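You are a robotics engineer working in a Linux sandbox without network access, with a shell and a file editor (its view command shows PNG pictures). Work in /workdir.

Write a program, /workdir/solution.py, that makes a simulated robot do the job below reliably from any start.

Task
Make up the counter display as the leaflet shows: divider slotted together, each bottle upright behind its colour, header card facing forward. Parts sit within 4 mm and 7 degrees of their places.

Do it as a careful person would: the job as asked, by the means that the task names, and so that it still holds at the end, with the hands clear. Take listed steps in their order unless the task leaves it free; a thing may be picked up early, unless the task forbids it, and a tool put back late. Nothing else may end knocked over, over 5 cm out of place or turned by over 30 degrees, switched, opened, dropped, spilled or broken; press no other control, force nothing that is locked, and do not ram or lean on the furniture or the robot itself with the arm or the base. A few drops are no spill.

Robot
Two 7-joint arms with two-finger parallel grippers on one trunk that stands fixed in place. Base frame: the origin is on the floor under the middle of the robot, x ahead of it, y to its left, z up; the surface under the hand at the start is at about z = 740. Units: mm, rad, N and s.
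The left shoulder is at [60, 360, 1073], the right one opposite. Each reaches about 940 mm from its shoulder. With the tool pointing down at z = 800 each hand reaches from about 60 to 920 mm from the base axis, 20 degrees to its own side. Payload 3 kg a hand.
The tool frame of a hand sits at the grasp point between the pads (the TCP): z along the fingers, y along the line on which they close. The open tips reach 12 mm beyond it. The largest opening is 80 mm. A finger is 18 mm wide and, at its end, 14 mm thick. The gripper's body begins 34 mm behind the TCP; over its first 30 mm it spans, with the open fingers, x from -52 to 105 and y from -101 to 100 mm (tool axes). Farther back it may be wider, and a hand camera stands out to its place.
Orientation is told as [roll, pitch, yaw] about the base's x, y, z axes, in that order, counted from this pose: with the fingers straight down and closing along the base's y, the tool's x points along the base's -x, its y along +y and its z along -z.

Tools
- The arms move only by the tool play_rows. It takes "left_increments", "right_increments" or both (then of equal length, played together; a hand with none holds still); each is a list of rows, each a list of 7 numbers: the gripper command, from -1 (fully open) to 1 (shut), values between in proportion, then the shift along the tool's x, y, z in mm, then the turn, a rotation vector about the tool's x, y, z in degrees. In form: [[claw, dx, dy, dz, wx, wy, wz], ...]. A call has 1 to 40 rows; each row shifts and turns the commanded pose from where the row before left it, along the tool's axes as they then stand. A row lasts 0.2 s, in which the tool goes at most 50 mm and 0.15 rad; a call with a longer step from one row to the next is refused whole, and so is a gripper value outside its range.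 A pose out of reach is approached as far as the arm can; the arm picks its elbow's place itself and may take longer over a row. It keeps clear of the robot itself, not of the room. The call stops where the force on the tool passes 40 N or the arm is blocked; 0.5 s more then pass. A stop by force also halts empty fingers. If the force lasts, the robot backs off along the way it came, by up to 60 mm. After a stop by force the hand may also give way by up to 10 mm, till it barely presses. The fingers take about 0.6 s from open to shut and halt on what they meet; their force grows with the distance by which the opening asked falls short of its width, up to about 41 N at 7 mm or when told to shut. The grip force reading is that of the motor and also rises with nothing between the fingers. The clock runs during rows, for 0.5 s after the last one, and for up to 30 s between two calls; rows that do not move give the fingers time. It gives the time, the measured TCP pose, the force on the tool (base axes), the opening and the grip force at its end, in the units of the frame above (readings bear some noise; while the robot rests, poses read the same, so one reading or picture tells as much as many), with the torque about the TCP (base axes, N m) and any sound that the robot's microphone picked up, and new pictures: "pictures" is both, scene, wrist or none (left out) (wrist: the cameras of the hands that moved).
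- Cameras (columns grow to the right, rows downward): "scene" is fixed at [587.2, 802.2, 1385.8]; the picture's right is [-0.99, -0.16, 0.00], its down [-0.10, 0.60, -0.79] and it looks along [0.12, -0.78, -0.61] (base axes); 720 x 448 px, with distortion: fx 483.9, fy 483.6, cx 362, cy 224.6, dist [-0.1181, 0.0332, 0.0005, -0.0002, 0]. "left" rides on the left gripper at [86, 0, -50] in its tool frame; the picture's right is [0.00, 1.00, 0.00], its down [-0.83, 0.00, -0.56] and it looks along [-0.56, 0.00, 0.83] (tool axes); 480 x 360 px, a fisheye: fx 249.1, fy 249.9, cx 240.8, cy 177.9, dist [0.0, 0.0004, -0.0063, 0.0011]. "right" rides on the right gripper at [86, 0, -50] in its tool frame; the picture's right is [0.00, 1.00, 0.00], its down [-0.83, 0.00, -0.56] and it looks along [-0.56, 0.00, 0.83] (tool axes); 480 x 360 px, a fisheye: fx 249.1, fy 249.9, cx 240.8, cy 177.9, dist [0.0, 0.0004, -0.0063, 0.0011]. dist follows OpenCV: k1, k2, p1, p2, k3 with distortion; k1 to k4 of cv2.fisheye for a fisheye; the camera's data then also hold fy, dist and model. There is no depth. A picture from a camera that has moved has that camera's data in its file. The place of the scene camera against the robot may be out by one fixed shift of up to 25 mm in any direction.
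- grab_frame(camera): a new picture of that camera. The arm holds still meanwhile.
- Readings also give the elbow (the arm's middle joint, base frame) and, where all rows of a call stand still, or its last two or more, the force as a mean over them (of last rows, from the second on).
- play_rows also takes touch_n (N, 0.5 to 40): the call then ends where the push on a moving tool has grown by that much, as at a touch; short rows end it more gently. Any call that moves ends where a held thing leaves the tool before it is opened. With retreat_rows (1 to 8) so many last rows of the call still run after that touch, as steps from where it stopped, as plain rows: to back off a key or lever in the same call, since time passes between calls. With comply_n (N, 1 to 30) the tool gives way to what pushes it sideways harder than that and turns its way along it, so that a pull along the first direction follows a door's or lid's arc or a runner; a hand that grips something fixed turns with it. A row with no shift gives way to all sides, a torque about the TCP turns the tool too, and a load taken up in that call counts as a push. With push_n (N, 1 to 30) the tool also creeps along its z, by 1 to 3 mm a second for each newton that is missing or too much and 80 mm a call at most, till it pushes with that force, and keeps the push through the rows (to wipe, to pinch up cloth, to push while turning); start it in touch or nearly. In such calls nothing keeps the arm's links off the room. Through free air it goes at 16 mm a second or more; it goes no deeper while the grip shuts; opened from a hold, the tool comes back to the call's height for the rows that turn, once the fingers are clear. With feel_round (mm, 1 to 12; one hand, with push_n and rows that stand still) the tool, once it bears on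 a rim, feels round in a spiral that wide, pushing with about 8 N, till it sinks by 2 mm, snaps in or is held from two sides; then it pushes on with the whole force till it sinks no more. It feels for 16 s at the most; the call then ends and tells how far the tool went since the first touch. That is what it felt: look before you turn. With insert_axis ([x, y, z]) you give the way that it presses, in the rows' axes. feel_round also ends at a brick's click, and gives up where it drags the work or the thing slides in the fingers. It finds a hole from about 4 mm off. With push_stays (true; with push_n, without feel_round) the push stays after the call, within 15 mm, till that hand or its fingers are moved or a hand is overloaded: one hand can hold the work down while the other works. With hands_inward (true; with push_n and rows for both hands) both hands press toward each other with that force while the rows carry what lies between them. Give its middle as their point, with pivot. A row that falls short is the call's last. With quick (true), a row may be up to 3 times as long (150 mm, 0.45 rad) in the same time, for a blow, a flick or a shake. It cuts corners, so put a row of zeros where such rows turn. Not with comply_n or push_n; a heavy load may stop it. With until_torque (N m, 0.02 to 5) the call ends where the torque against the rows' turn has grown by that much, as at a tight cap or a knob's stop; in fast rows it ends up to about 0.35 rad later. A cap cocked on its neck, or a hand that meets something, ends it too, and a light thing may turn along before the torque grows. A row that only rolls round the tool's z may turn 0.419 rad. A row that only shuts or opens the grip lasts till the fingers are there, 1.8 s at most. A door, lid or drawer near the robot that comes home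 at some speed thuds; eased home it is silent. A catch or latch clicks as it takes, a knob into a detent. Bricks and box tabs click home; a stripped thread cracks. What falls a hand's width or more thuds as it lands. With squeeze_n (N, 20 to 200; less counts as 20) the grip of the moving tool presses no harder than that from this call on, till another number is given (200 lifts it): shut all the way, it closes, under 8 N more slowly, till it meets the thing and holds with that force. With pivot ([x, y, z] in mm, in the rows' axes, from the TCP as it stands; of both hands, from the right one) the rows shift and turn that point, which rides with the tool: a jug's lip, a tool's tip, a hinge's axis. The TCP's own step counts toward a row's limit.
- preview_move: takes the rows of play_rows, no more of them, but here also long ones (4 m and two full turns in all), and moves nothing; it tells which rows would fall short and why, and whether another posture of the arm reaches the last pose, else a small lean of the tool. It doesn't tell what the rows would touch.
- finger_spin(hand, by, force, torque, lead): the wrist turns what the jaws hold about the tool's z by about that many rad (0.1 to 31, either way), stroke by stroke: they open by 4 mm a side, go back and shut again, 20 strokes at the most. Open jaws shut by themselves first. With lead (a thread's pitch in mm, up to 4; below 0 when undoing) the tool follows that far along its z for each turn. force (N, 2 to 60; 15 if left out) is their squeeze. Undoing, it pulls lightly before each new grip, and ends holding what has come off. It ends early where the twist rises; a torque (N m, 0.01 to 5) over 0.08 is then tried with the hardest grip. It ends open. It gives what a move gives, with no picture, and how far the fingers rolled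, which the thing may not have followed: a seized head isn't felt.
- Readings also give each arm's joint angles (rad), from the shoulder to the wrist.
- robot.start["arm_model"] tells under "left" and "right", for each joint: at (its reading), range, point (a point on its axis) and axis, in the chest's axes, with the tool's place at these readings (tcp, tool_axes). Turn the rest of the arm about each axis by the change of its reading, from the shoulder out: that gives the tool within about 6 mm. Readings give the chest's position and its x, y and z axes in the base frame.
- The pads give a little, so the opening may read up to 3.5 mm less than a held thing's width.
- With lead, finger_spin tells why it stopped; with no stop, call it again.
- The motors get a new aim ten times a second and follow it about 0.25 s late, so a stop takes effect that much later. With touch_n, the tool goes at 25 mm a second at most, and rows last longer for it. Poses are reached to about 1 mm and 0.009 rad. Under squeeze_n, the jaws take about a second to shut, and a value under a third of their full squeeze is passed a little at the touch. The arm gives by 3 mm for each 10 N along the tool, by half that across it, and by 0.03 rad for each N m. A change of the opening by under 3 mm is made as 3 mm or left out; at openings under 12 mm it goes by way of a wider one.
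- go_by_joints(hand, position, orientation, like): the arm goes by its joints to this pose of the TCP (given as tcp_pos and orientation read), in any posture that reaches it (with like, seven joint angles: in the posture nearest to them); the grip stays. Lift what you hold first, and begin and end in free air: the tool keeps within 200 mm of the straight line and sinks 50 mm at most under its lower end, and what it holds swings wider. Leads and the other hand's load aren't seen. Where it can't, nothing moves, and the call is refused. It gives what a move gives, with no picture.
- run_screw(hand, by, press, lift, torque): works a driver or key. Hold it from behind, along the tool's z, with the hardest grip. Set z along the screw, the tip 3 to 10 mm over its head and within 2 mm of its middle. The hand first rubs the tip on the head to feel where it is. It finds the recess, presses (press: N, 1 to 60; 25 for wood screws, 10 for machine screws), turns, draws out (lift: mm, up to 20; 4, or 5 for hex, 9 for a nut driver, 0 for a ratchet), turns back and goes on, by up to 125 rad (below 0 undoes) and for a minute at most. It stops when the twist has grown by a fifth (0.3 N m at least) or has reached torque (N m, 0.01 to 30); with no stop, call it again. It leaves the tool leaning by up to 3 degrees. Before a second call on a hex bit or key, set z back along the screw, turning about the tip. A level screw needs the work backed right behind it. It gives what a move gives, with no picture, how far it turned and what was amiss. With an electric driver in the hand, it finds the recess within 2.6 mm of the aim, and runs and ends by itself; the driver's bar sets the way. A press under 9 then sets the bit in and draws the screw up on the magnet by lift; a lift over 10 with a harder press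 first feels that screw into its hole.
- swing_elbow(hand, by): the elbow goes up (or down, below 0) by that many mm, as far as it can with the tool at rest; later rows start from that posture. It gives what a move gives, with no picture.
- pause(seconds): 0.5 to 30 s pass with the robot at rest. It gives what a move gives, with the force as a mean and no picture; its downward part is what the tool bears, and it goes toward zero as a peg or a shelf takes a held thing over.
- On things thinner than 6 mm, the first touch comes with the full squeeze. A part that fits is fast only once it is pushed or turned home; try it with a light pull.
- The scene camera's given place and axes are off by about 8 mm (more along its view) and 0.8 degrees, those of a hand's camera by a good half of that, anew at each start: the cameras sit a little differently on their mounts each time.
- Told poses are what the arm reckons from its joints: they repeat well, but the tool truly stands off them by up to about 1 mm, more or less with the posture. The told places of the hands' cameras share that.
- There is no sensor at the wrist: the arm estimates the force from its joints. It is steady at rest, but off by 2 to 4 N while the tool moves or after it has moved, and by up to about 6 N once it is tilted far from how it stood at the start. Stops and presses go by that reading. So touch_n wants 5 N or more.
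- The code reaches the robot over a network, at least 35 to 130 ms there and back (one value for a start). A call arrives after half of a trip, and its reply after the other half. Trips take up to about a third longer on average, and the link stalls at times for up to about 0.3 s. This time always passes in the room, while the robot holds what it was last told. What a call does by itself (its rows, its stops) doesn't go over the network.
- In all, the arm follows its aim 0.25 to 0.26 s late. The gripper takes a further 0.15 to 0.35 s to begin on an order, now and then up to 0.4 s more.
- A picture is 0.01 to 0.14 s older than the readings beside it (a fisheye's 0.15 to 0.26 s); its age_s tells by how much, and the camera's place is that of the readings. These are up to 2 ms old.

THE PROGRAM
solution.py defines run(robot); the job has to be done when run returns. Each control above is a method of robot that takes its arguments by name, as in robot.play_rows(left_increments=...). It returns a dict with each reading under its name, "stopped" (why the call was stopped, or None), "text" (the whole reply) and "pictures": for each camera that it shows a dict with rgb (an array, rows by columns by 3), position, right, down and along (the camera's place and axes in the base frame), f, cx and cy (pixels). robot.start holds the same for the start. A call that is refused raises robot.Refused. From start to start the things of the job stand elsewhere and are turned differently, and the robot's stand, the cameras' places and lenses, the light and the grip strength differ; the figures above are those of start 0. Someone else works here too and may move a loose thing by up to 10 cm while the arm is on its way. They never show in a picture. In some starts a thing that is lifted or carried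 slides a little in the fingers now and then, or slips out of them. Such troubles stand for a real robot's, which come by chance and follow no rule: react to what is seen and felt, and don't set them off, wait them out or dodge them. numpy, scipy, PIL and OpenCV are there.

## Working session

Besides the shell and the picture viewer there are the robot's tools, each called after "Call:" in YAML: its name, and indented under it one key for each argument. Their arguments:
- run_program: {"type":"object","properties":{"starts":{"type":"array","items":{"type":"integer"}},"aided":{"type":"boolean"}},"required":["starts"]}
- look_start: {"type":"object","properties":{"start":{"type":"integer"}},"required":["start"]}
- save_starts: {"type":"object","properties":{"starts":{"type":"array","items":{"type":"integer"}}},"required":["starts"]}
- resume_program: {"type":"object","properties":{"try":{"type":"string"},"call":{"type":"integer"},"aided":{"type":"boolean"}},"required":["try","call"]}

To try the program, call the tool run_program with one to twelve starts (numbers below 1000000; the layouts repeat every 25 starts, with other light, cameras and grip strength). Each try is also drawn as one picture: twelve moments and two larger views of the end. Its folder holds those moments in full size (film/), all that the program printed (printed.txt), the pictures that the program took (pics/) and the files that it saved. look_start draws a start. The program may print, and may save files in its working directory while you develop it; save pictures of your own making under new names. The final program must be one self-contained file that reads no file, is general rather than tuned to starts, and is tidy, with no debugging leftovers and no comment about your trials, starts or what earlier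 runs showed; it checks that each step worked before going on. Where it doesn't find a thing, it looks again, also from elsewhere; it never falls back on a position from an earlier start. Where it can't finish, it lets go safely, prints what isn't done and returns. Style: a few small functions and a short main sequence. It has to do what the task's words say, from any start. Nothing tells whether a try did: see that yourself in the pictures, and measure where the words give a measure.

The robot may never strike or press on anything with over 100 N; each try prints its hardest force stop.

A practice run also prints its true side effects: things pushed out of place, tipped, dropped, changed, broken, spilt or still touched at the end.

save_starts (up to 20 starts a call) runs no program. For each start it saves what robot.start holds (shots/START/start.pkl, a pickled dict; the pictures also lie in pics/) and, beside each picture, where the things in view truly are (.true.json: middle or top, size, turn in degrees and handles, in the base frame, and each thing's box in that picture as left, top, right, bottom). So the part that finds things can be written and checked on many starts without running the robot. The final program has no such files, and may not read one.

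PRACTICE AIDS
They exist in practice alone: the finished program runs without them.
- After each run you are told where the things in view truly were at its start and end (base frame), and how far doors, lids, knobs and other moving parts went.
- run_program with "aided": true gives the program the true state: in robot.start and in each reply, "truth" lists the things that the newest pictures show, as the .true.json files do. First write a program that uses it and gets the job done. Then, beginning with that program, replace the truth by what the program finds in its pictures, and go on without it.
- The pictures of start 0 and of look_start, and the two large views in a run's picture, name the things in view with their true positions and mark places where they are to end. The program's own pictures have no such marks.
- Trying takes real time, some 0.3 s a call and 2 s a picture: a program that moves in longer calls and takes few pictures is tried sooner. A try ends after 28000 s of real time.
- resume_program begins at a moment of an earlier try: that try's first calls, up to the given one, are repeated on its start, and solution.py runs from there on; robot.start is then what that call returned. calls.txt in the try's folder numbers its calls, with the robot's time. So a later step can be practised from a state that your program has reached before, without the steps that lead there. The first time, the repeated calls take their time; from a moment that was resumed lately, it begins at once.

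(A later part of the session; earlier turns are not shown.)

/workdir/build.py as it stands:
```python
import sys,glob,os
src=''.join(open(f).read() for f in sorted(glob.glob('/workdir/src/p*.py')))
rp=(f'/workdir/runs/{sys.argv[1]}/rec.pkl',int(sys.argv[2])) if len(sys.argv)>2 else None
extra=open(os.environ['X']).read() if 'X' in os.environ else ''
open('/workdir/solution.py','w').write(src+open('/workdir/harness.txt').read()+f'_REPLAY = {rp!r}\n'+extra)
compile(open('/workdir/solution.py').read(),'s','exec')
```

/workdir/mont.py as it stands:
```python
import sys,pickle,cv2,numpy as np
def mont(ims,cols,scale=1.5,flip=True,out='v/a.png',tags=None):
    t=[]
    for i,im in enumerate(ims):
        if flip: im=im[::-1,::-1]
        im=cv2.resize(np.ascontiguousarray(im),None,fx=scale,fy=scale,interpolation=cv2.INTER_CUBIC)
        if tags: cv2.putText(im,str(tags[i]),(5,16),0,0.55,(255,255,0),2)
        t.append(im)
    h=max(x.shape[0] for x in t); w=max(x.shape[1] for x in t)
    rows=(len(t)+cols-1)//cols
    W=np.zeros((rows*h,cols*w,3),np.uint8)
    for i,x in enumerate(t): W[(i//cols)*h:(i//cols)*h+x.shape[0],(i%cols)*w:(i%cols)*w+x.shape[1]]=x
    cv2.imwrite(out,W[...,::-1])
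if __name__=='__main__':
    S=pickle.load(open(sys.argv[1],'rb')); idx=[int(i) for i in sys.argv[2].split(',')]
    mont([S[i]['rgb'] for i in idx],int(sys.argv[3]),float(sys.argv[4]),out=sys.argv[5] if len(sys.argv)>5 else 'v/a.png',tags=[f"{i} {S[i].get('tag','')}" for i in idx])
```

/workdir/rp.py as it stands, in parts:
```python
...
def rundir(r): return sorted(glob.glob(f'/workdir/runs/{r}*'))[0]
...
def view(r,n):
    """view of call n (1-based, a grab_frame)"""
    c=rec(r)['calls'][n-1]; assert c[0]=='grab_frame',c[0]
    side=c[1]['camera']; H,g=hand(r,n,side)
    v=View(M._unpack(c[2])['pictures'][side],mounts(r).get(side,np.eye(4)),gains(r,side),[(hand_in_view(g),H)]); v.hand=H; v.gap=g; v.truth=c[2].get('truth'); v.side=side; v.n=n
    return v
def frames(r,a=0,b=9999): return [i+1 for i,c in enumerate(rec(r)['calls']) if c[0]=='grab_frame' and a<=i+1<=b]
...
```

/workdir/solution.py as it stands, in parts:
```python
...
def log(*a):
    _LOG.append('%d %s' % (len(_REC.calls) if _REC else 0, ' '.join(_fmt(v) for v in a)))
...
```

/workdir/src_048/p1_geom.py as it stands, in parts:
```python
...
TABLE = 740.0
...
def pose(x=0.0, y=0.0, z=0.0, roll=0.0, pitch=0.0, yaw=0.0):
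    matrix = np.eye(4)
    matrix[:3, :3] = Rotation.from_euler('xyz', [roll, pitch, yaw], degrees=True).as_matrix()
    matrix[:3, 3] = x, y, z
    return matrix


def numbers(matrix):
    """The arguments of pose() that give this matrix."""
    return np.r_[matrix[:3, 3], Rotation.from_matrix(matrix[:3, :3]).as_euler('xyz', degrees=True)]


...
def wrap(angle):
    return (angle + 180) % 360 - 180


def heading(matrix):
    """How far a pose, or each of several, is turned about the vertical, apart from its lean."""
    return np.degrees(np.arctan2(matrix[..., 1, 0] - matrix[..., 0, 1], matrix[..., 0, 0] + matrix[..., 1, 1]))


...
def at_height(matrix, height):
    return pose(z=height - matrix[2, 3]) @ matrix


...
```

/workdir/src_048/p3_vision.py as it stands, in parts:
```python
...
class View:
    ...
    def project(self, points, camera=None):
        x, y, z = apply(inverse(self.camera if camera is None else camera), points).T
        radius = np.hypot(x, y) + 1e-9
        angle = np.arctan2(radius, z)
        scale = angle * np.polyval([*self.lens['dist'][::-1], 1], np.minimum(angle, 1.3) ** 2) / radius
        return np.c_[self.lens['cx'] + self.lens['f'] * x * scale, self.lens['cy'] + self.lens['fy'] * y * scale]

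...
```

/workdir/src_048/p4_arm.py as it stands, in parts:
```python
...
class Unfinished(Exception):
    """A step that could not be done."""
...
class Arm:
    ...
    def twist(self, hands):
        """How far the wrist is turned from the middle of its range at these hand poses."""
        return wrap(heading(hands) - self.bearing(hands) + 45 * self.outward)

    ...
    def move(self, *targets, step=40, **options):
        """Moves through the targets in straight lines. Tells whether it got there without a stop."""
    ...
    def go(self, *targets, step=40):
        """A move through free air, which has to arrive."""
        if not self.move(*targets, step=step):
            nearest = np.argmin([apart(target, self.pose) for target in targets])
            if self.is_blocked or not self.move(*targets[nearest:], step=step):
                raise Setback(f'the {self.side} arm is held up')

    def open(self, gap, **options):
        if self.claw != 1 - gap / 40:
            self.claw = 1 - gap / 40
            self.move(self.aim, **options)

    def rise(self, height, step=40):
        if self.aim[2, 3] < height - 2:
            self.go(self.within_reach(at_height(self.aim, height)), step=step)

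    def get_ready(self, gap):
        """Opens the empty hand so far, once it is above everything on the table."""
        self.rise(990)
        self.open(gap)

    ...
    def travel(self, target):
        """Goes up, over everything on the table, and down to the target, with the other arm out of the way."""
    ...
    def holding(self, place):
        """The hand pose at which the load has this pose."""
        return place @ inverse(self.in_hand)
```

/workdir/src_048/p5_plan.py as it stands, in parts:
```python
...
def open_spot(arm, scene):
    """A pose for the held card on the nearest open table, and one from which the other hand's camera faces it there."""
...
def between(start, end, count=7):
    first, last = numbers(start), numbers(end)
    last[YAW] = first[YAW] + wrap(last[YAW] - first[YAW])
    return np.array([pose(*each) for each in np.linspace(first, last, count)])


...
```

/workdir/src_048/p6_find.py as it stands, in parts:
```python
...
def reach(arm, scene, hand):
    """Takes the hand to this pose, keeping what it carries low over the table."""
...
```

```bash
cd /workdir; grep -e SETBACK -e STOPPED -e MISSED -e Error -e "from side" runs/048*/log.txt | cut -c1-170 | grep -v "was dropped"; cat lg; for r in 229 238; do n=$(grep -m1 "slipped out of the left" runs/048_start$r/log.txt | cut -d' ' -f1); W=200 ./lg 048_start$r $((n-8)) $n all; done
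```

```text
runs/048_start228/log.txt:77 SETBACK the box is not where it was
runs/048_start229/log.txt:105 SETBACK something slipped out of the left hand
runs/048_start231/log.txt:585 from side [-1.5 -0.7 -0.9] 1.85 near [-1.8 -0.7 -1.1] 1.85
runs/048_start232/log.txt:242 from side [-0.7 -4.5 -8.9] 1.85 near [-2.9 -5.0 3.5] 1.44
runs/048_start232/log.txt:253 from side [0.9 0.1 0.3] 1.84 near [0.9 0.1 0.2] 1.84
runs/048_start233/log.txt:343 SETBACK the right arm is held up
runs/048_start233/log.txt:346 SETBACK something slipped out of the right hand
runs/048_start233/log.txt:347 SETBACK the right arm is held up
runs/048_start233/log.txt:408 SETBACK a bottle doesn't go in
runs/048_start238/log.txt:545 SETBACK something slipped out of the left hand
runs/048_start239/log.txt:157 SETBACK the box is not where it was
runs/048_start239/log.txt:423 SETBACK something slipped out of the right hand
#!/bin/bash
# lg run from to [all]
f=$(ls -d /workdir/runs/$1* | head -1)/log.txt
awk -v a=${2:-0} -v b=${3:-9999} '$1+0>=a && $1+0<=b' $f | if [ -n "$4" ]; then cat; else grep -v -e '^[0-9]*   [lr] .* $' -e 'snap$' -e 'changed by as much'; fi | sed -e 's/stopped in row \([0-9]*\) ([a-z ]*): the force on the tool changed.*/TOUCH \1/' | cut -c1-${W:-170}
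98 confirm stand [493.2 291.2 -68.5] moved [-0.2 0.2 0.0] 0.87
99   l [564.7 259.1 814.9 0.1 0.0 -68.5] e [-0.1 0.1 -0.0 -0.1 0.0 0.1] g 22.30 F (0.20 -0.10 0.40) 
100   l [564.8 259.2 780.0 0.1 -0.0 -68.5] e [-0.6 0.8 -0.4 -0.2 0.0 0.1] g 22.30 F (0.70 -0.20 1.30) 
101   l [564.9 259.4 779.9 0.1 -0.0 -68.5] e [-0.6 0.8 -0.2 0.1 0.2 -0.2] g 2.90 F (0.70 -0.20 0.30) 
102   l [564.6 259.8 804.7 -0.0 0.2 -68.5] e [-0.1 1.1 -0.6 0.2 0.0 -0.2] g 2.90 F (0.80 0.90 -3.00) 
104 drawn 0.86 0.25
105   l [660.6 -94.7 971.7 0.0 0.2 46.4] e [-1.3 0.7 5.9 -0.2 -0.1 -0.2] g 0.00 F (-0.10 0.80 0.90) stopped in row 24 (left hand): the held thing left the tool; the commanded pose is now the measured 
105 SETBACK something slipped out of the left hand
538 confirm stand [680.4 195.8 -102.8] moved [-0.1 0.6 -0.1] 0.95
539   l [817.3 298.0 920.5 -0.2 -3.3 -102.8] e [0.1 -0.5 -0.3 0.1 -0.0 0.2] g 22.10 F (1.00 0.00 1.20) 
540   l [816.7 296.1 885.6 -0.2 -3.3 -102.8] e [-0.5 -0.4 0.5 0.1 -0.0 0.2] g 22.10 F (1.70 -0.20 0.90) 
541   l [816.7 296.2 885.7 -0.2 -3.3 -102.8] e [-0.4 -0.5 0.1 0.1 -0.0 0.1] g 3.00 F (1.70 -0.10 0.90) 
542   l [816.4 296.8 910.8 0.0 -3.3 -102.8] e [0.2 -0.0 -0.5 -0.1 0.0 0.2] g 3.00 F (2.00 0.00 -0.80) 
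544 drawn 0.97 0.60
545   l [752.4 23.1 1012.3 -0.0 -0.0 -88.7] e [0.1 -0.6 -0.3 0.1 0.4 -0.1] g 0.00 F (2.10 0.60 -0.40) stopped in row 19 (left hand): the held thing left the tool; the commanded pose is now the measure
545 SETBACK something slipped out of the left hand
```

View /workdir/runs/048_start229/film.png

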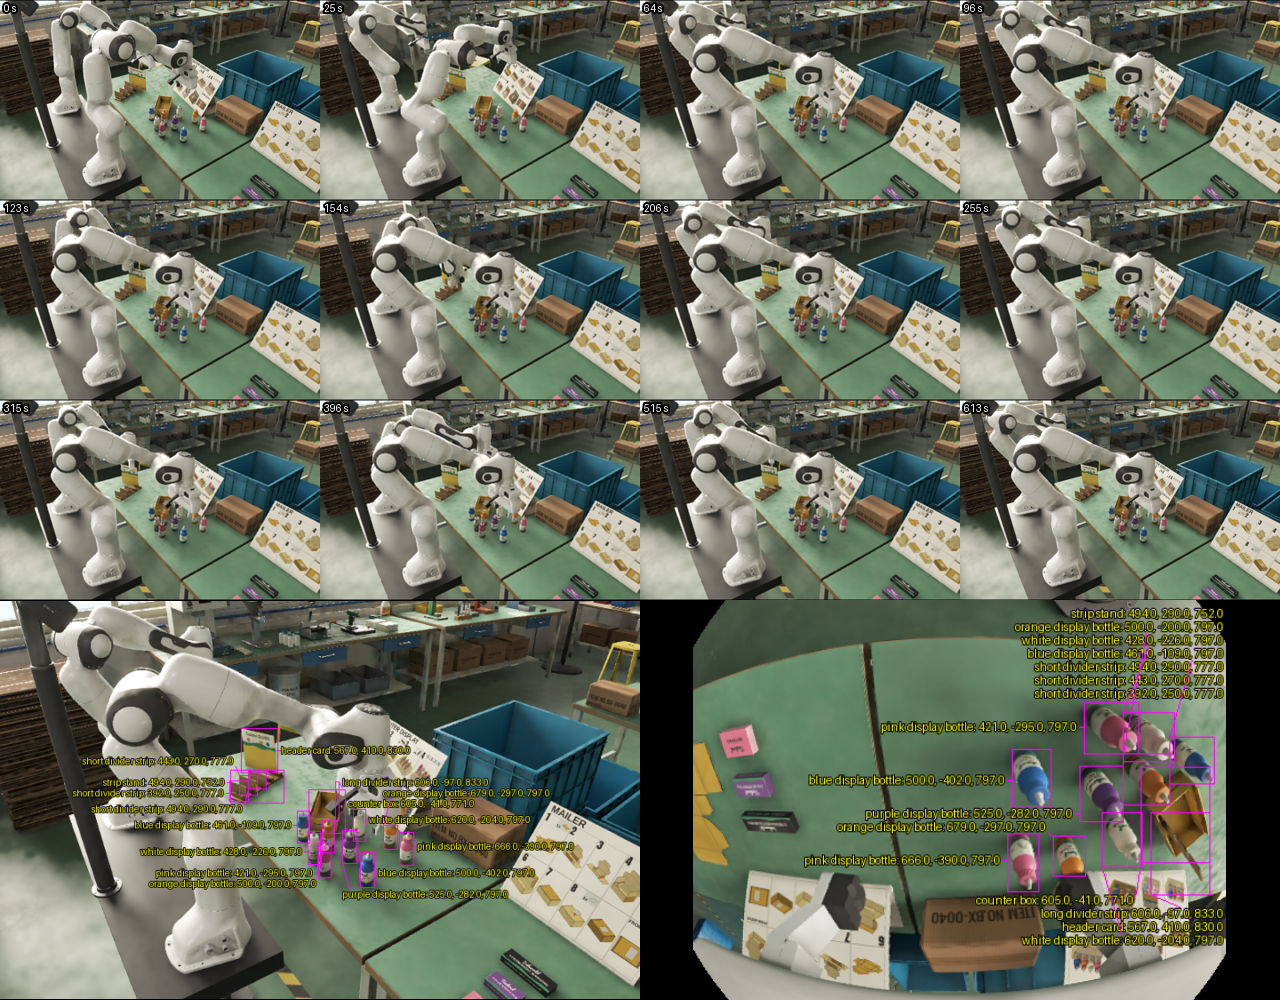

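View /workdir/runs/048_start238/film.png

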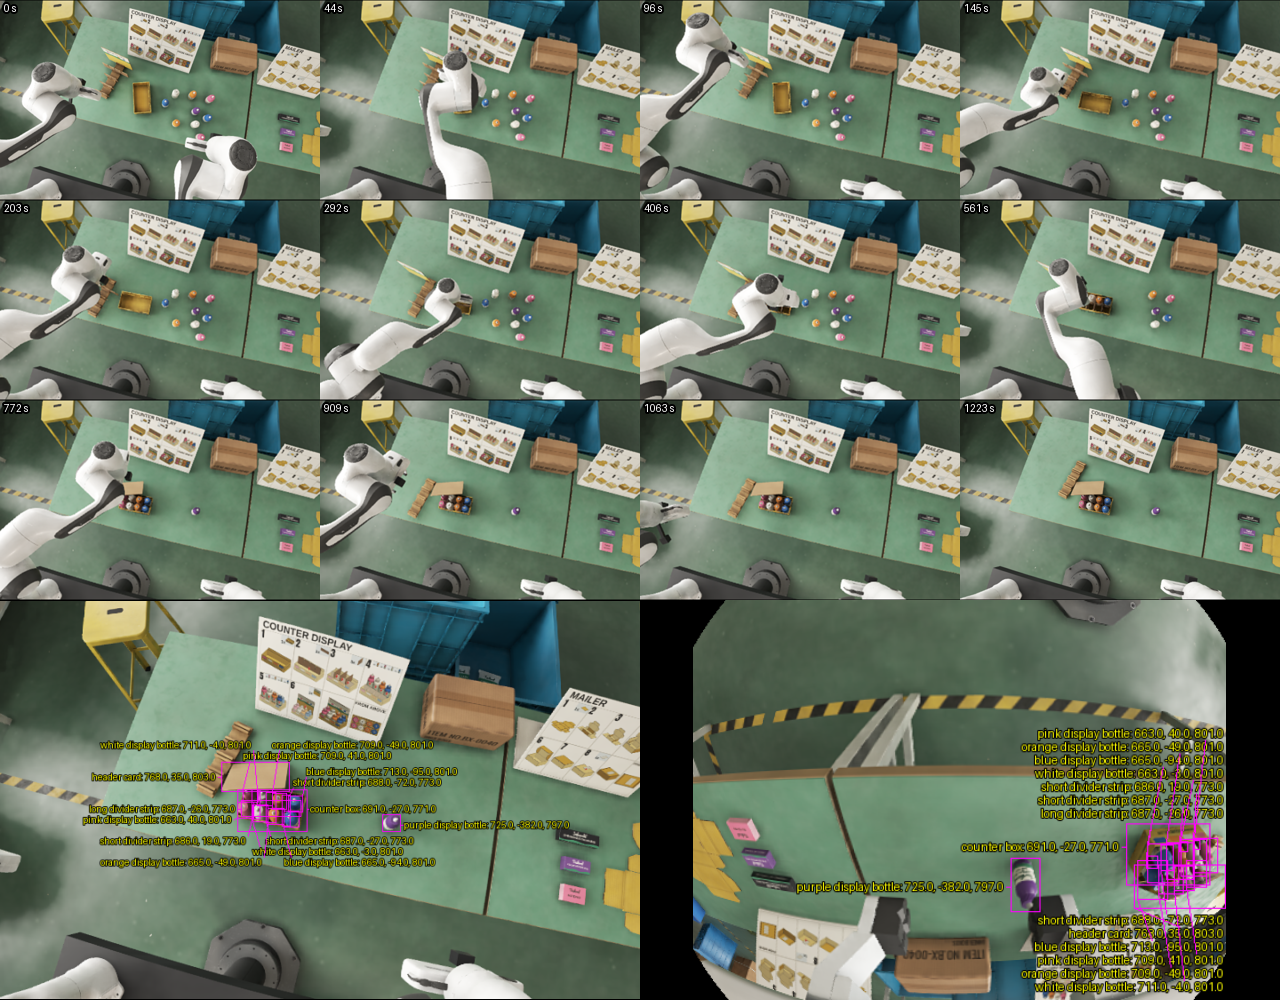

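```bash
cd /workdir && cat rp.py; W=150 ./lg 048_start229 105 150 all | head -50; ls runs | sed 's/_start.*//' | uniq -c | tail -16 | tr '\n' ' '; grep -l "fallen" runs/*/log.txt | tr '\n' ' '
```

```text
"""offline replay helpers"""
import sys,glob,pickle,types,numpy as np,cv2
from mont import mont
def module(src=None):
    src=src or ''.join(open(f).read() for f in sorted(glob.glob('/workdir/'+__import__('os').environ.get('SRC','src')+'/p*.py')))+open('/workdir/harness.txt').read()+'_REPLAY=None\n'
    m=types.ModuleType('sol'); exec(compile(src,'sol','exec'),m.__dict__); return m
M=module()
globals().update({k:v for k,v in M.__dict__.items() if not k.startswith('__')})
def rundir(r): return sorted(glob.glob(f'/workdir/runs/{r}*'))[0]
_c={}
def rec(r):
    if r not in _c: _c.clear(); _c[r]=pickle.load(open(rundir(r)+'/rec.pkl','rb'))
    return _c[r]
def mounts(r):
    out=[]
    for l in open(rundir(r)+'/log.txt'):
        if ' mount [' in l: out.append(pose(*map(float,l.split('[')[1].split(']')[0].split())))
    return dict(zip(('right','left'),out))
def hand(r,n,side):
    for c in rec(r)['calls'][:n][::-1]:
        if side+'_tcp_pos' in c[2]: return pose(*c[2][side+'_tcp_pos'],*np.degrees(c[2][side+'_orientation'])),c[2][side+'_finger_gap']
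_g={}
def gains(r,side):
    if (r,side) not in _g: _g[r,side]=white_balance(M._unpack(rec(r)['start'])['pictures'][side]['rgb'])
    return _g[r,side]
def view(r,n):
    """view of call n (1-based, a grab_frame)"""
    c=rec(r)['calls'][n-1]; assert c[0]=='grab_frame',c[0]
    side=c[1]['camera']; H,g=hand(r,n,side)
    v=View(M._unpack(c[2])['pictures'][side],mounts(r).get(side,np.eye(4)),gains(r,side),[(hand_in_view(g),H)]); v.hand=H; v.gap=g; v.truth=c[2].get('truth'); v.side=side; v.n=n
    return v
def frames(r,a=0,b=9999): return [i+1 for i,c in enumerate(rec(r)['calls']) if c[0]=='grab_frame' and a<=i+1<=b]
def overlay(v,items,scale=3,crop=True,blockers=(),pad=15,draw=True):
    im=cv2.resize(v.rgb.clip(0,255).astype(np.uint8),None,fx=scale,fy=scale,interpolation=cv2.INTER_CUBIC); al=[]
    for k,(sh,pl) in enumerate(items):
        p,_=v.outline(sh,pl,blockers)
        if not len(p): continue
        uv=(v.project(apply(pl,p))+0.5)*scale-0.5; al.append(uv)
        if draw:
          for u in uv: cv2.circle(im,(int(u[0]*16),int(u[1]*16)),16,[(255,0,0),(0,255,255),(255,0,255)][k%3],-1,cv2.LINE_AA,4)
    if crop and al:
        al=np.concatenate(al); a=np.maximum(al.min(0)-pad*scale,0).astype(int); b=(al.max(0)+pad*scale).astype(int); im=im[a[1]:b[1],a[0]:b[0]]
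    return im
def show(r,ns,cols=3,scale=1,crop=None):
    ims=[view(r,n).rgb.clip(0,255).astype(np.uint8) for n in ns]
    if crop: ims=[im[crop[1]:crop[3],crop[0]:crop[2]] for im in ims]
    mont(ims,cols,scale,True,'/workdir/v/a.png',ns)
def truth(r,n,key):
    return [(t['name'],t['centre'],t['yaw'],t['tilt']) for t in rec(r)['calls'][n-1][2].get('truth') or [] if key in t['name']]
if __name__=='__main__':
    a=sys.argv; ns=[int(x) for x in a[2].split(',')] if '-' not in a[2] else frames(a[1],*map(int,a[2].split('-')))
    show(a[1],ns,int(a[3]) if len(a)>3 else 3,float(a[4]) if len(a)>4 else 1,list(map(int,a[5].split(','))) if len(a)>5 else None)
def state(r,n):
    """(left,right,scene) of the run's own program after n calls, recast into the current code's classes"""
    src=open(rundir(r)+'/solution.py').read(); m=module(src); old=rec(r); got={}
    f=m.make_up_display
    def g(l,rr,sc): got['s']=l,rr,sc; f(l,rr,sc)
    m.make_up_display=g; m._REC=m._Recorder(None,old,n)
    try: m._run(m._REC)
    except m._End: pass
    l,rr,o=got['s']; sc=Scene()
    for a,b in((sc.box,o.box),(sc.stand,o.stand)): a.place,a.home,a.settled,a.parts=b.place,b.home,b.settled,b.parts
    sc.bottles=[Bottle(b.colour,b.place) for b in o.bottles]; sc.labels,sc.spots,sc.fixtures=o.labels,o.spots,o.fixtures
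    return sc
105   l [660.6 -94.7 971.7 0.0 0.2 46.4] e [-1.3 0.7 5.9 -0.2 -0.1 -0.2] g 0.00 F (-0.10 0.80 0.90) stopped in row 24 (left hand): the held thing left
105 SETBACK something slipped out of the left hand
106   l [659.2 -95.2 990.0 -0.2 0.1 46.2] e [0.2 0.4 -0.6 0.1 0.0 -0.1] g 0.00 F (1.50 0.20 0.60) 
107   l [659.2 -95.1 989.9 -0.2 0.1 46.2] e [0.2 0.3 -0.4 -0.1 0.0 -0.0] g 80.00 F (1.50 -0.10 1.00) 
108   l swing [534.0 296.5 990.0 0.0 0.0 -23.5] e [-0.2 0.6 0.0 -0.3 -0.1 0.1] 
109   l [534.0 296.5 940.0 0.0 0.0 -23.5] e [-0.5 -0.8 0.6 0.3 0.2 0.1] g 80.00 F (-0.90 -1.00 1.10) 
111 confirm stand [494.9 291.5 -68.4] moved [0.3 1.7 0.2] 0.92
111 find_card long strip [7.9 55.2 8.0 -1.3 0.0 0.0] 0.16
112   l [533.9 296.4 990.0 0.1 0.0 -23.5] e [-0.2 -0.3 -0.7 0.2 0.2 0.1] g 80.00 F (0.50 0.80 0.00) 
113   l swing [535.7 296.9 990.0 0.0 0.0 -3.4] e [0.1 0.3 -0.5 -0.2 0.1 0.1] 
114   l [535.7 296.9 940.0 0.0 0.0 -3.4] e [-0.1 0.6 0.8 0.2 -0.2 0.0] g 80.00 F (-0.10 0.60 2.60) 
116 confirm stand [494.4 291.7 -68.3] moved [-0.4 -0.4 0.1] 0.87
116 find_card long strip [17.1 54.8 8.0 -3.5 0.0 -0.0] 0.19
117   l [535.7 297.1 990.0 0.0 -0.0 -3.3] e [-0.5 -0.1 -0.5 0.2 -0.1 0.0] g 80.00 F (1.10 0.60 0.70) 
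118   l swing [535.2 297.2 990.0 0.0 0.0 -43.3] e [0.0 -0.1 -0.4 0.2 -0.1 -0.2] 
119   l [535.2 297.2 940.0 0.0 0.0 -43.3] e [-0.8 0.1 0.0 -0.3 0.1 0.2] g 80.00 F (-0.60 -0.70 1.40) 
121 confirm stand [494.7 291.3 -68.3] moved [0.4 0.2 -0.0] 0.87
121 find_card long strip [8.0 54.8 8.0 -0.2 0.0 -0.0] 0.22
122   l [535.1 297.3 990.0 -0.1 0.0 -43.2] e [0.3 -0.1 0.4 -0.2 0.1 0.2] g 80.00 F (1.20 0.80 0.60) 
123   l swing [480.0 330.0 1080.0 0.0 0.0 30.0] e [0.0 -0.1 0.3 -0.0 -0.3 0.0] 
126   l swing [720.0 330.0 1080.0 0.0 0.0 30.0] e [0.1 -0.2 -0.4 -0.2 0.3 -0.1] 
129   l swing [720.0 100.0 1080.0 0.0 0.0 30.0] e [0.5 1.2 -0.1 0.0 0.1 0.0] 
132   l swing [480.0 100.0 1080.0 0.0 0.0 30.0] e [-0.1 -0.4 -0.8 0.0 -0.2 -0.0] 
135   l swing [603.6 -40.7 1060.0 0.0 0.0 72.6] e [-0.2 -0.5 -0.5 0.0 0.0 -0.1] 
138   l swing [603.6 -40.7 1060.0 0.0 0.0 -96.4] e [-0.1 0.3 -0.4 0.0 0.3 0.1] 
141   l swing [494.7 291.3 1060.0 0.0 0.0 100.0] e [0.4 0.3 0.0 0.0 0.1 0.2] 
144   l swing [494.7 291.3 1060.0 0.0 0.0 -69.0] e [0.3 0.2 -0.3 0.1 0.1 -0.2] 
146 fallen [623.0 -170.0 740.0 0.0 0.0 40.0] 0.40
146 SETBACK the long strip was dropped and does not lie where it can be picked up
147   l swing [535.5 296.8 990.0 0.0 0.0 -23.3] e [0.2 0.1 -0.5 -0.1 0.1 -0.2] 
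148   l [535.5 296.8 940.0 0.0 0.0 -23.3] e [-0.3 0.4 0.1 0.2 -0.2 0.4] g 80.00 F (0.10 -0.70 1.10) 
150 confirm stand [494.5 291.4 -68.3] moved [-0.1 -0.2 -0.0] 0.90
150 find_card long strip [12.6 54.5 8.0 0.5 0.0 -0.0] 0.15
      1 033       4 034       1 035       1 036      12 037       1 038       1 039       8 040       8 041      12 042       8 043       8 044      12 045       1 046       6 047      12 048 runs/021_start9/log.txt runs/024_start7/log.txt runs/025_start17/log.txt runs/034_start3/log.txt runs/040_start39/log.txt runs/042_start206/log.txt runs/043_start205/log.txt runs/044_start211/log.txt runs/045_start221/log.txt runs/045_start224/log.txt runs/048_start229/log.txt runs/048_start238/log.txt 
```

```bash
cd /workdir && cat > t61.py <<'E'
from rp import *
cases=[('048_start229',[131,134,137,140]),('045_start224',None),('048_start238',None),('042_start206',None)]
ims=[]
for r,ns in cases:
    L=[l for l in open(rundir(r)+'/log.txt') if ' fallen ' in l][0]; n=int(L.split()[0]); fr=frames(r,n-24,n)[-8:]
    box=[l for l in open(rundir(r)+'/log.txt') if ' confirm box' in l and int(l.split()[0])<n][-1]; b=[float(x) for x in box.split('[')[1].split(']')[0].split()]
    print(r,n,fr,b)
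    for k in fr[2:6]:
        v=view(r,k); u=v.project(np.array([[b[0],b[1],790]]))[0].astype(int)
        im=cv2.copyMakeBorder(v.rgb.clip(0,255).astype(np.uint8),150,150,150,150,0)[u[1]+150-100:u[1]+150+100,u[0]+150-100:u[0]+150+100]
        ims.append(im)
mont(ims,4,1.6,True,'/workdir/v/a.png')
E
python t61.py
```

```text
048_start229 146 [125, 128, 131, 134, 137, 140, 143, 146] [603.6, -40.7, 46.4]
045_start224 167 [146, 149, 152, 155, 158, 161, 164, 167] [692.4, -12.9, -95.2]
048_start238 579 [558, 561, 564, 567, 570, 573, 576, 579] [689.7, -27.4, -88.7]
042_start206 819 [798, 801, 804, 807, 810, 813, 816, 819] [662.5, 2.5, 67.2]
```

View /workdir/v/a.png

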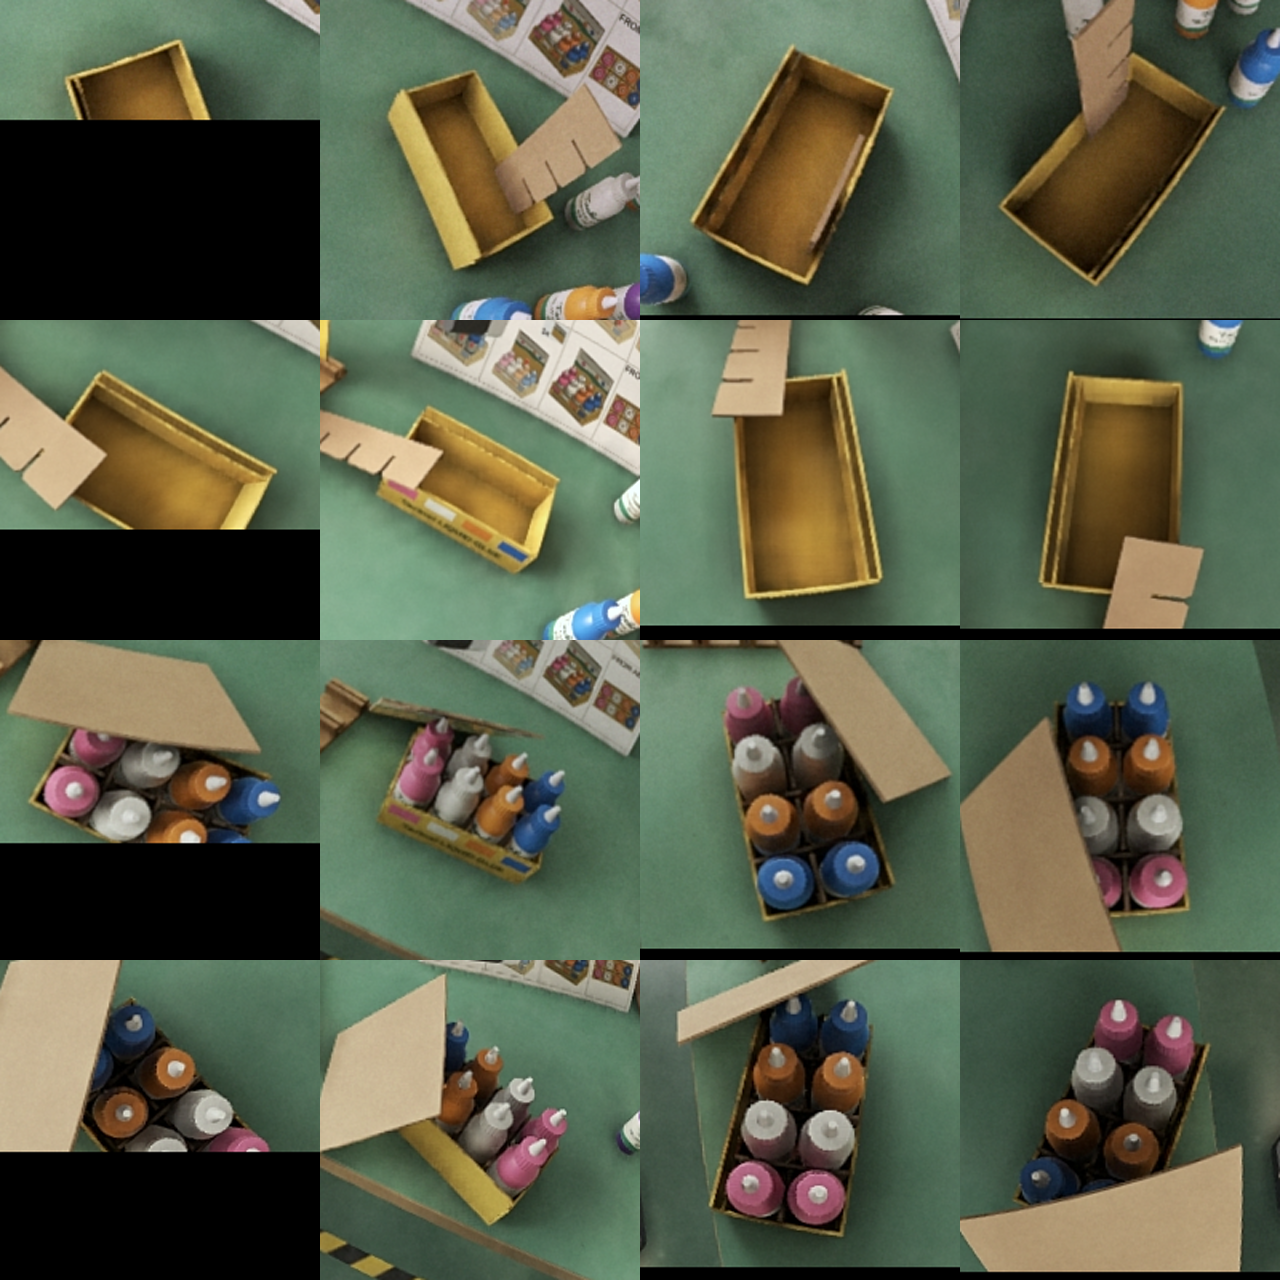

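```bash
cd /workdir && for r in 228 230 237 236; do grep drawn runs/048_start$r/log.txt | tail -1; done; cat > x8.txt <<'E'
# header experiments (practice only)
def tru(arm, key='header'):
    arm.robot.pause(seconds=0.5)
    r = arm.robot.grab_frame(camera=arm.side)
    ts = [t for t in r.get('truth') or [] if key in t['name']]
    if not ts:
        r = arm.robot.grab_frame(camera='scene'); ts = [t for t in r.get('truth') or [] if key in t['name']]
    log('truth', [(t['centre'], t['yaw'], t['tilt']) for t in ts]); return ts[0] if ts else None
def lay_flat(arm, scene):
    place, _ = open_spot(arm, scene)
    place = pose(520, 230, TABLE, yaw=-90) if True else place
    reach(arm, scene, pose(z=30) @ arm.holding(place))
    arm.move(pose(z=-6) @ arm.holding(place), step=4, touch_n=5)
    arm.open(30); arm.load = None
    arm.go(arm.aim @ pose(y=25), arm.aim @ pose(y=35, z=60), step=10)
    return place
def hand_on_edge(hinge, theta, depth, roll, squeeze=0, gap=80):
    edge = hinge @ pose(0, -(170 - squeeze) * np.cos(np.radians(theta)), 170 * np.sin(np.radians(theta)))
    return edge @ pose(roll=roll) @ pose(0, gap / 2, 12 - depth)
_insert = insert_card
def insert_card(arm, scene, name):
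    if name != 'header': return _insert(arm, scene, name)
    log('box', numbers(scene.box.place), 'stand', numbers(scene.stand.place))
    place = lay_flat(arm, scene)
    arm.get_ready(80)
    t = tru(arm); log(t)
    experiment(arm, scene, place, t)
    raise Unfinished('experiment over')
def stand_back(*a): pass
E
cat > x8a.txt <<'E'
def experiment(arm, scene, place, t):
    pass
E
cat x8.txt x8a.txt > xx.txt; n=$(grep drawn runs/048_start230/log.txt | tail -1 | cut -d' ' -f1); X=xx.txt python build.py 048_start230 $n; echo $n; grep -e "confirm stand" -e "confirm box" runs/048_start230/log.txt | tail -6
```

```text
537 drawn 0.95 0.33
567 drawn 0.97 0.42
524 drawn 0.97 0.44
540 drawn 0.97 0.49
567
544 confirm box [657.0 -62.6 -19.7] moved [0.2 -0.1 -0.1] 0.95
551 confirm box [657.1 -62.3 -19.7] moved [-0.0 0.3 0.0] 0.93
556 confirm stand [724.9 166.6 -74.4] moved [-0.6 0.3 0.1] 0.94
561 confirm stand [725.2 166.3 -74.4] moved [0.4 0.2 -0.1] 0.97
570 confirm box [659.2 -61.0 -19.6] moved [1.5 1.9 0.1] 0.94
581 confirm box [657.4 -58.5 -19.4] moved [-2.5 1.7 0.2] 0.95
```

```bash
cd /workdir && sed -i 's/pose(520, 230, TABLE, yaw=-90)/pose(590, 430, TABLE, yaw=-90)/' x8.txt && cat > x8a.txt <<'E'
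def hinge_of(t):
    yaw = t['yaw']; yaw = yaw if abs(wrap(yaw - 90)) < 90 else yaw + 180
    return pose(*t['centre'][:2], TABLE, yaw=yaw) @ pose(y=85)
def flip(h): return h if abs(_A[0].twist(h)) < 120 else h @ pose(yaw=180)
_A = [None]
def experiment(arm, scene, place, t):
    _A[0] = arm
    for slope in (20, 45):
        hinge = hinge_of(t)
        h0 = hand_on_edge(hinge, 0, 2.5, 3, -6)
        arm.travel(flip(pose(z=40) @ h0))
        arm.go(flip(pose(z=8) @ h0), step=15)
        arm.move(flip(pose(z=-6) @ h0), step=1, touch_n=5)
        arm.go(pose(z=0.8) @ arm.aim)
        log('tip z', arm.pose[2, 3] - h0[2, 3]); tru(arm)
        base = arm.aim
        d = hinge[:3, 1]
        arm.move(pose(*(9 * d)) @ base, step=2); tru(arm)
        for k in (1, 2):
            arm.move(pose(*((9 + 8 * k) * d + np.array([0, 0, 8 * k * np.tan(np.radians(slope))]))) @ base, step=2); t = tru(arm)
        arm.rise(900); t = tru(arm)
E
cat x8.txt x8a.txt > xx.txt; X=xx.txt python build.py 048_start230 567
```

```text
(no output)
```

Call:
resume_program:
  try: "048_start230"
  call: 567
  aided: true

```text
start 230: the program ran to its end; ended at 916 s after 49 calls; force stops 0; side effects: none; picture: runs/049_start230/film.png
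truly, at the start (base frame, mm): counter box middle [770.0, -122.0, 771.0], turned -17.0 degrees; long divider strip middle [790.0, 183.0, 777.0], turned -75.0 degrees; short divider strip middle [631.0, 140.0, 777.0], turned -75.0 degrees; short divider strip middle [684.0, 154.0, 777.0], turned -75.0 degrees; short divider strip middle [737.0, 169.0, 777.0], turned -75.0 degrees; header card middle [842.0, 197.0, 833.0], turned -75.0 degrees; blue display bottle middle [616.0, -237.0, 797.0], turned -125.0 degrees; white display bottle middle [586.0, -332.0, 797.0], turned -52.0 degrees; pink display bottle middle [603.0, -412.0, 797.0], turned -117.0 degrees; orange display bottle middle [698.0, -289.0, 797.0], turned -102.0 degrees; blue display bottle middle [700.0, -502.0, 797.0], turned 42.0 degrees; white display bottle middle [839.0, -297.0, 797.0], turned 73.0 degrees; orange display bottle middle [927.0, -315.0, 797.0], turned -112.0 degrees; pink display bottle middle [815.0, -509.0, 797.0], turned -154.0 degrees; purple display bottle middle [725.0, -382.0, 797.0], turned -67.0 degrees; strip stand middle [737.0, 169.0, 752.0], turned -75.0 degrees
truly, at the end (base frame, mm): counter box middle [658.0, -62.0, 771.0], turned -20.0 degrees; long divider strip middle [657.0, -66.0, 773.0], turned 160.0 degrees; short divider strip middle [658.0, -66.0, 773.0], turned 70.0 degrees; short divider strip middle [615.0, -50.0, 773.0], turned 71.0 degrees; short divider strip middle [700.0, -81.0, 773.0], turned 71.0 degrees; header card middle [674.0, 431.0, 741.0], turned -89.0 degrees; blue display bottle middle [729.0, -67.0, 801.0], turned -113.0 degrees; white display bottle middle [644.0, -35.0, 801.0], turned -30.0 degrees; pink display bottle middle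 [601.0, -22.0, 801.0], turned -86.0 degrees; orange display bottle middle [686.0, -52.0, 801.0], turned -83.0 degrees; blue display bottle middle [715.0, -111.0, 801.0], turned 80.0 degrees; white display bottle middle [629.0, -79.0, 801.0], turned 94.0 degrees; orange display bottle middle [671.0, -95.0, 801.0], turned -90.0 degrees; pink display bottle middle [585.0, -65.0, 801.0], turned -118.0 degrees; purple display bottle middle [725.0, -382.0, 797.0], turned -67.0 degrees
Stopped: experiment over.
Not in the display: the header.
```

```bash
cd /workdir && W=190 ./lg 049 567 999 all | grep -v swing
```

```text
567 drawn 0.97 0.42
567 box [657.1 -62.3 740.0 0.0 0.0 -19.7] stand [725.2 166.3 740.0 0.0 0.0 -74.4]
568   l [590.0 470.3 912.6 0.0 -0.1 -90.0] e [-0.2 -0.1 0.6 0.1 0.2 0.1] g 3.00 F (0.60 -0.50 0.50) 
569   l [590.0 470.3 876.6 0.0 -0.1 -90.0] e [-0.4 0.2 6.2 0.1 0.1 0.1] g 3.00 F (1.40 2.20 2.00) TOUCH 10
570   l [590.2 470.7 882.8 0.1 0.0 -89.9] e [0.0 0.0 -0.0 -0.0 0.1 -0.0] g 30.00 F (1.20 2.10 2.10) 
571   l [625.1 470.7 942.9 0.1 0.0 -89.9] e [0.3 -0.1 -0.5 -0.1 -0.0 0.0] g 30.00 F (-1.50 0.40 1.00) 
572   l [625.1 470.6 990.0 0.1 0.0 -89.9] e [0.2 -0.4 -0.2 0.0 -0.0 0.0] g 30.00 F (-0.30 0.20 0.00) 
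573   l [625.0 470.6 990.0 0.1 0.0 -89.9] e [0.2 -0.3 0.3 0.0 -0.0 0.0] g 79.90 F (-0.50 0.10 0.70) 
575 truth (((685.00 432.00 741.00) -89.00 90))
575 {'name': 'header card', 'centre': [685.0, 432.0, 741.0], 'size': [177.0, 3.0, 170.0], 'yaw': -89.0, 'tilt': 90, 'foot_top_z': [740.0, 743.0]}
577   l [736.5 432.9 791.6 -3.0 0.0 -89.0] e [-0.6 -0.0 -0.2 0.2 0.1 -0.3] g 79.90 F (-3.30 -1.10 1.80) 
578   l [736.5 432.9 759.6 -3.0 0.0 -89.0] e [-1.2 0.5 0.0 0.2 0.1 -0.3] g 79.90 F (-1.80 -0.80 1.80) 
579   l [736.5 432.9 745.6 -3.0 0.0 -89.0] e [-0.4 0.2 9.5 0.3 0.1 -0.3] g 79.90 F (-1.30 -0.80 2.50) TOUCH 9
580   l [737.2 433.3 755.9 -2.7 0.1 -89.3] e [0.0 0.0 -0.8 -0.1 0.0 0.0] g 79.90 F (-1.30 -0.80 2.60) 
580 tip z 3.52
582 truth (((685.00 432.00 741.00) -89.00 90))
583   l [728.2 433.1 755.7 -2.7 0.1 -89.3] e [0.1 -0.8 -0.6 -0.1 0.0 0.0] g 79.90 F (-1.10 -0.70 1.30) 
585 truth (((682.00 431.00 741.00) -89.00 90))
586   l [720.2 433.0 758.6 -2.7 0.1 -89.3] e [0.2 -0.3 -0.4 -0.1 0.0 0.0] g 79.90 F (-1.40 -1.10 0.50) 
588 truth (((679.00 431.00 741.00) -89.00 90))
589   l [712.2 432.9 761.5 -2.7 0.1 -89.3] e [0.5 0.1 -0.1 -0.1 0.0 0.0] g 79.90 F (-1.70 -1.00 1.00) 
591 truth (((679.00 431.00 741.00) -89.00 90))
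592   l [712.2 432.7 900.0 -2.7 0.1 -89.3] e [-0.1 -0.3 0.5 -0.1 0.0 0.0] g 79.90 F (0.10 0.00 0.70) 
594 truth (((679.00 431.00 741.00) -89.00 90))
595   l [712.2 432.8 990.0 -2.8 0.1 -89.3] e [-0.2 0.8 0.1 -0.0 0.0 0.0] g 79.90 F (-0.70 -1.70 0.90) 
597   l [730.5 431.9 791.6 -3.0 0.0 -89.0] e [0.6 0.2 -1.2 -0.1 0.1 -0.2] g 79.90 F (-1.30 1.30 2.10) 
598   l [730.5 431.9 759.6 -3.0 0.0 -89.0] e [0.1 -0.4 0.1 0.0 0.1 -0.2] g 79.90 F (0.80 -1.00 2.00) 
599   l [730.5 431.9 745.6 -3.0 0.0 -89.0] e [0.4 -0.4 9.4 0.3 0.1 -0.3] g 79.90 F (1.30 0.30 2.00) TOUCH 9
600   l [730.6 431.5 755.8 -2.7 0.1 -89.3] e [-0.1 -0.0 0.1 -0.0 0.0 -0.0] g 79.90 F (1.10 -0.10 1.50) 
600 tip z 4.32
602 truth (((679.00 431.00 741.00) -89.00 90))
603   l [721.6 431.4 755.8 -2.7 0.1 -89.3] e [0.7 0.2 -0.2 -0.0 0.0 -0.0] g 79.90 F (1.30 -1.10 2.30) 
605 truth (((676.00 431.00 741.00) -89.00 90))
606   l [713.6 431.2 763.8 -2.7 0.1 -89.3] e [0.3 -0.4 -0.1 -0.3 -0.3 0.2] g 79.90 F (0.00 -1.00 0.90) 
608 truth (((674.00 431.00 741.00) -89.00 90))
609   l [705.6 431.1 771.8 -2.7 0.1 -89.3] e [0.1 -0.2 -0.2 -0.3 -0.3 0.1] g 79.90 F (0.30 -0.10 1.60) 
611 truth (((674.00 431.00 741.00) -89.00 90))
612   l [705.6 431.1 900.0 -2.8 0.0 -89.3] e [-0.3 -0.2 0.7 -0.2 -0.2 0.1] g 79.90 F (-0.60 -1.20 0.80) 
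614 truth (((674.00 431.00 741.00) -89.00 90))
614 STOPPED experiment over
615   l [705.5 431.1 990.0 -2.8 -0.0 -89.3] e [0.2 0.4 -0.4 -0.3 -0.2 0.1] g 79.90 F (0.20 0.20 1.70) 
616 cpu 57.08
```

```bash
cd /workdir && cat > x8a.txt <<'E'
def hinge_of(t, near):
    yaw = t['yaw']; yaw = yaw if abs(wrap(yaw - near)) < 90 else yaw + 180
    return pose(*t['centre'][:2], TABLE, yaw=yaw) @ pose(y=85)
def experiment(arm, scene, place, t):
    hinge = hinge_of(t, 90)
    goal = scene.stand.place @ pose(-30 - 8, 0, 0, yaw=-90)
    log('goal', numbers(goal))
    way = between(hinge @ pose(y=-85), goal @ pose(y=-85))
    grip = min((pose(z=15, yaw=turn) for turn in (0, 90, 180, 270)), key=lambda g: np.abs(arm.twist(way @ g)).max())
    arm.travel(way[0] @ grip @ pose(z=10))
    arm.move(way[0] @ grip @ pose(z=-6), step=1, touch_n=5)
    arm.go(pose(z=-0.5) @ arm.aim)
    z = arm.aim[2, 3]
    arm.move(*(at_height(h, z) for h in way[1:] @ grip), step=10)
    arm.rise(900); t = tru(arm); log('want', numbers(way[-1]))
    hinge = hinge_of(t, heading(goal))
    turn = min((pose(yaw=turn) for turn in (0, 180)), key=lambda g: abs(arm.twist(hinge @ g)))
    h0 = hand_on_edge(hinge, 0, 2.5, 2.5, -8) @ turn
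    arm.travel(pose(z=40) @ h0)
    arm.go(pose(z=10) @ h0, step=15)
    arm.move(pose(z=-6) @ h0, step=1, touch_n=5)
    arm.go(pose(z=0.3) @ arm.aim)
    dz = arm.aim[2, 3] - h0[2, 3]; log('tip z', dz)
    for theta, depth, squeeze in ((0, 2.5, 3), (1, 2.5, 5), (3, 2.5, 6), (8, 2.5, 7), (20, 2.5, 8), (35, 2.5, 9), (50, 2.5, 10), (60, 8, 10), (70, 14, 10), (77, 18, 10)):
        arm.move(pose(z=dz) @ hand_on_edge(goal @ pose(y=8), theta, depth, 2.5, squeeze) @ turn, step=4); log(theta); tru(arm)
    arm.open(0); tru(arm); tru(arm, 'stand')
E
cat x8.txt x8a.txt > xx.txt; X=xx.txt python build.py 049_start230 575
```

```text
(no output)
```

Call:
resume_program:
  try: "049_start230"
  call: 575
  aided: true

```text
start 230: the program ran to its end; ended at 975 s after 52 calls; force stops 0; side effects: none; picture: runs/050_start230/film.png
truly, at the start (base frame, mm): counter box middle [770.0, -122.0, 771.0], turned -17.0 degrees; long divider strip middle [790.0, 183.0, 777.0], turned -75.0 degrees; short divider strip middle [631.0, 140.0, 777.0], turned -75.0 degrees; short divider strip middle [684.0, 154.0, 777.0], turned -75.0 degrees; short divider strip middle [737.0, 169.0, 777.0], turned -75.0 degrees; header card middle [842.0, 197.0, 833.0], turned -75.0 degrees; blue display bottle middle [616.0, -237.0, 797.0], turned -125.0 degrees; white display bottle middle [586.0, -332.0, 797.0], turned -52.0 degrees; pink display bottle middle [603.0, -412.0, 797.0], turned -117.0 degrees; orange display bottle middle [698.0, -289.0, 797.0], turned -102.0 degrees; blue display bottle middle [700.0, -502.0, 797.0], turned 42.0 degrees; white display bottle middle [839.0, -297.0, 797.0], turned 73.0 degrees; orange display bottle middle [927.0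, -315.0, 797.0], turned -112.0 degrees; pink display bottle middle [815.0, -509.0, 797.0], turned -154.0 degrees; purple display bottle middle [725.0, -382.0, 797.0], turned -67.0 degrees; strip stand middle [737.0, 169.0, 752.0], turned -75.0 degrees
truly, at the end (base frame, mm): counter box middle [658.0, -62.0, 771.0], turned -20.0 degrees; long divider strip middle [657.0, -66.0, 773.0], turned 160.0 degrees; short divider strip middle [658.0, -66.0, 773.0], turned 70.0 degrees; short divider strip middle [615.0, -50.0, 773.0], turned 71.0 degrees; short divider strip middle [700.0, -81.0, 773.0], turned 71.0 degrees; header card middle [766.0, 347.0, 741.0], turned -95.0 degrees; blue display bottle middle [729.0, -67.0, 801.0], turned -113.0 degrees; white display bottle middle [644.0, -35.0, 801.0], turned -30.0 degrees; pink display bottle middle [601.0, -22.0, 801.0], turned -86.0 degrees; orange display bottle middle [686.0, -52.0, 801.0], turned -83.0 degrees; blue display bottle middle [715.0, -111.0, 801.0], turned 80.0 degrees; white display bottle middle [629.0, -79.0, 801.0], turned 94.0 degrees; orange display bottle middle [671.0, -95.0, 801.0], turned -90.0 degrees; pink display bottle middle [585.0, -65.0, 801.0], turned -118.0 degrees; purple display bottle middle [725.0, -382.0, 797.0], turned -67.0 degrees
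Stopped: experiment over.
Not in the display: the header.
```

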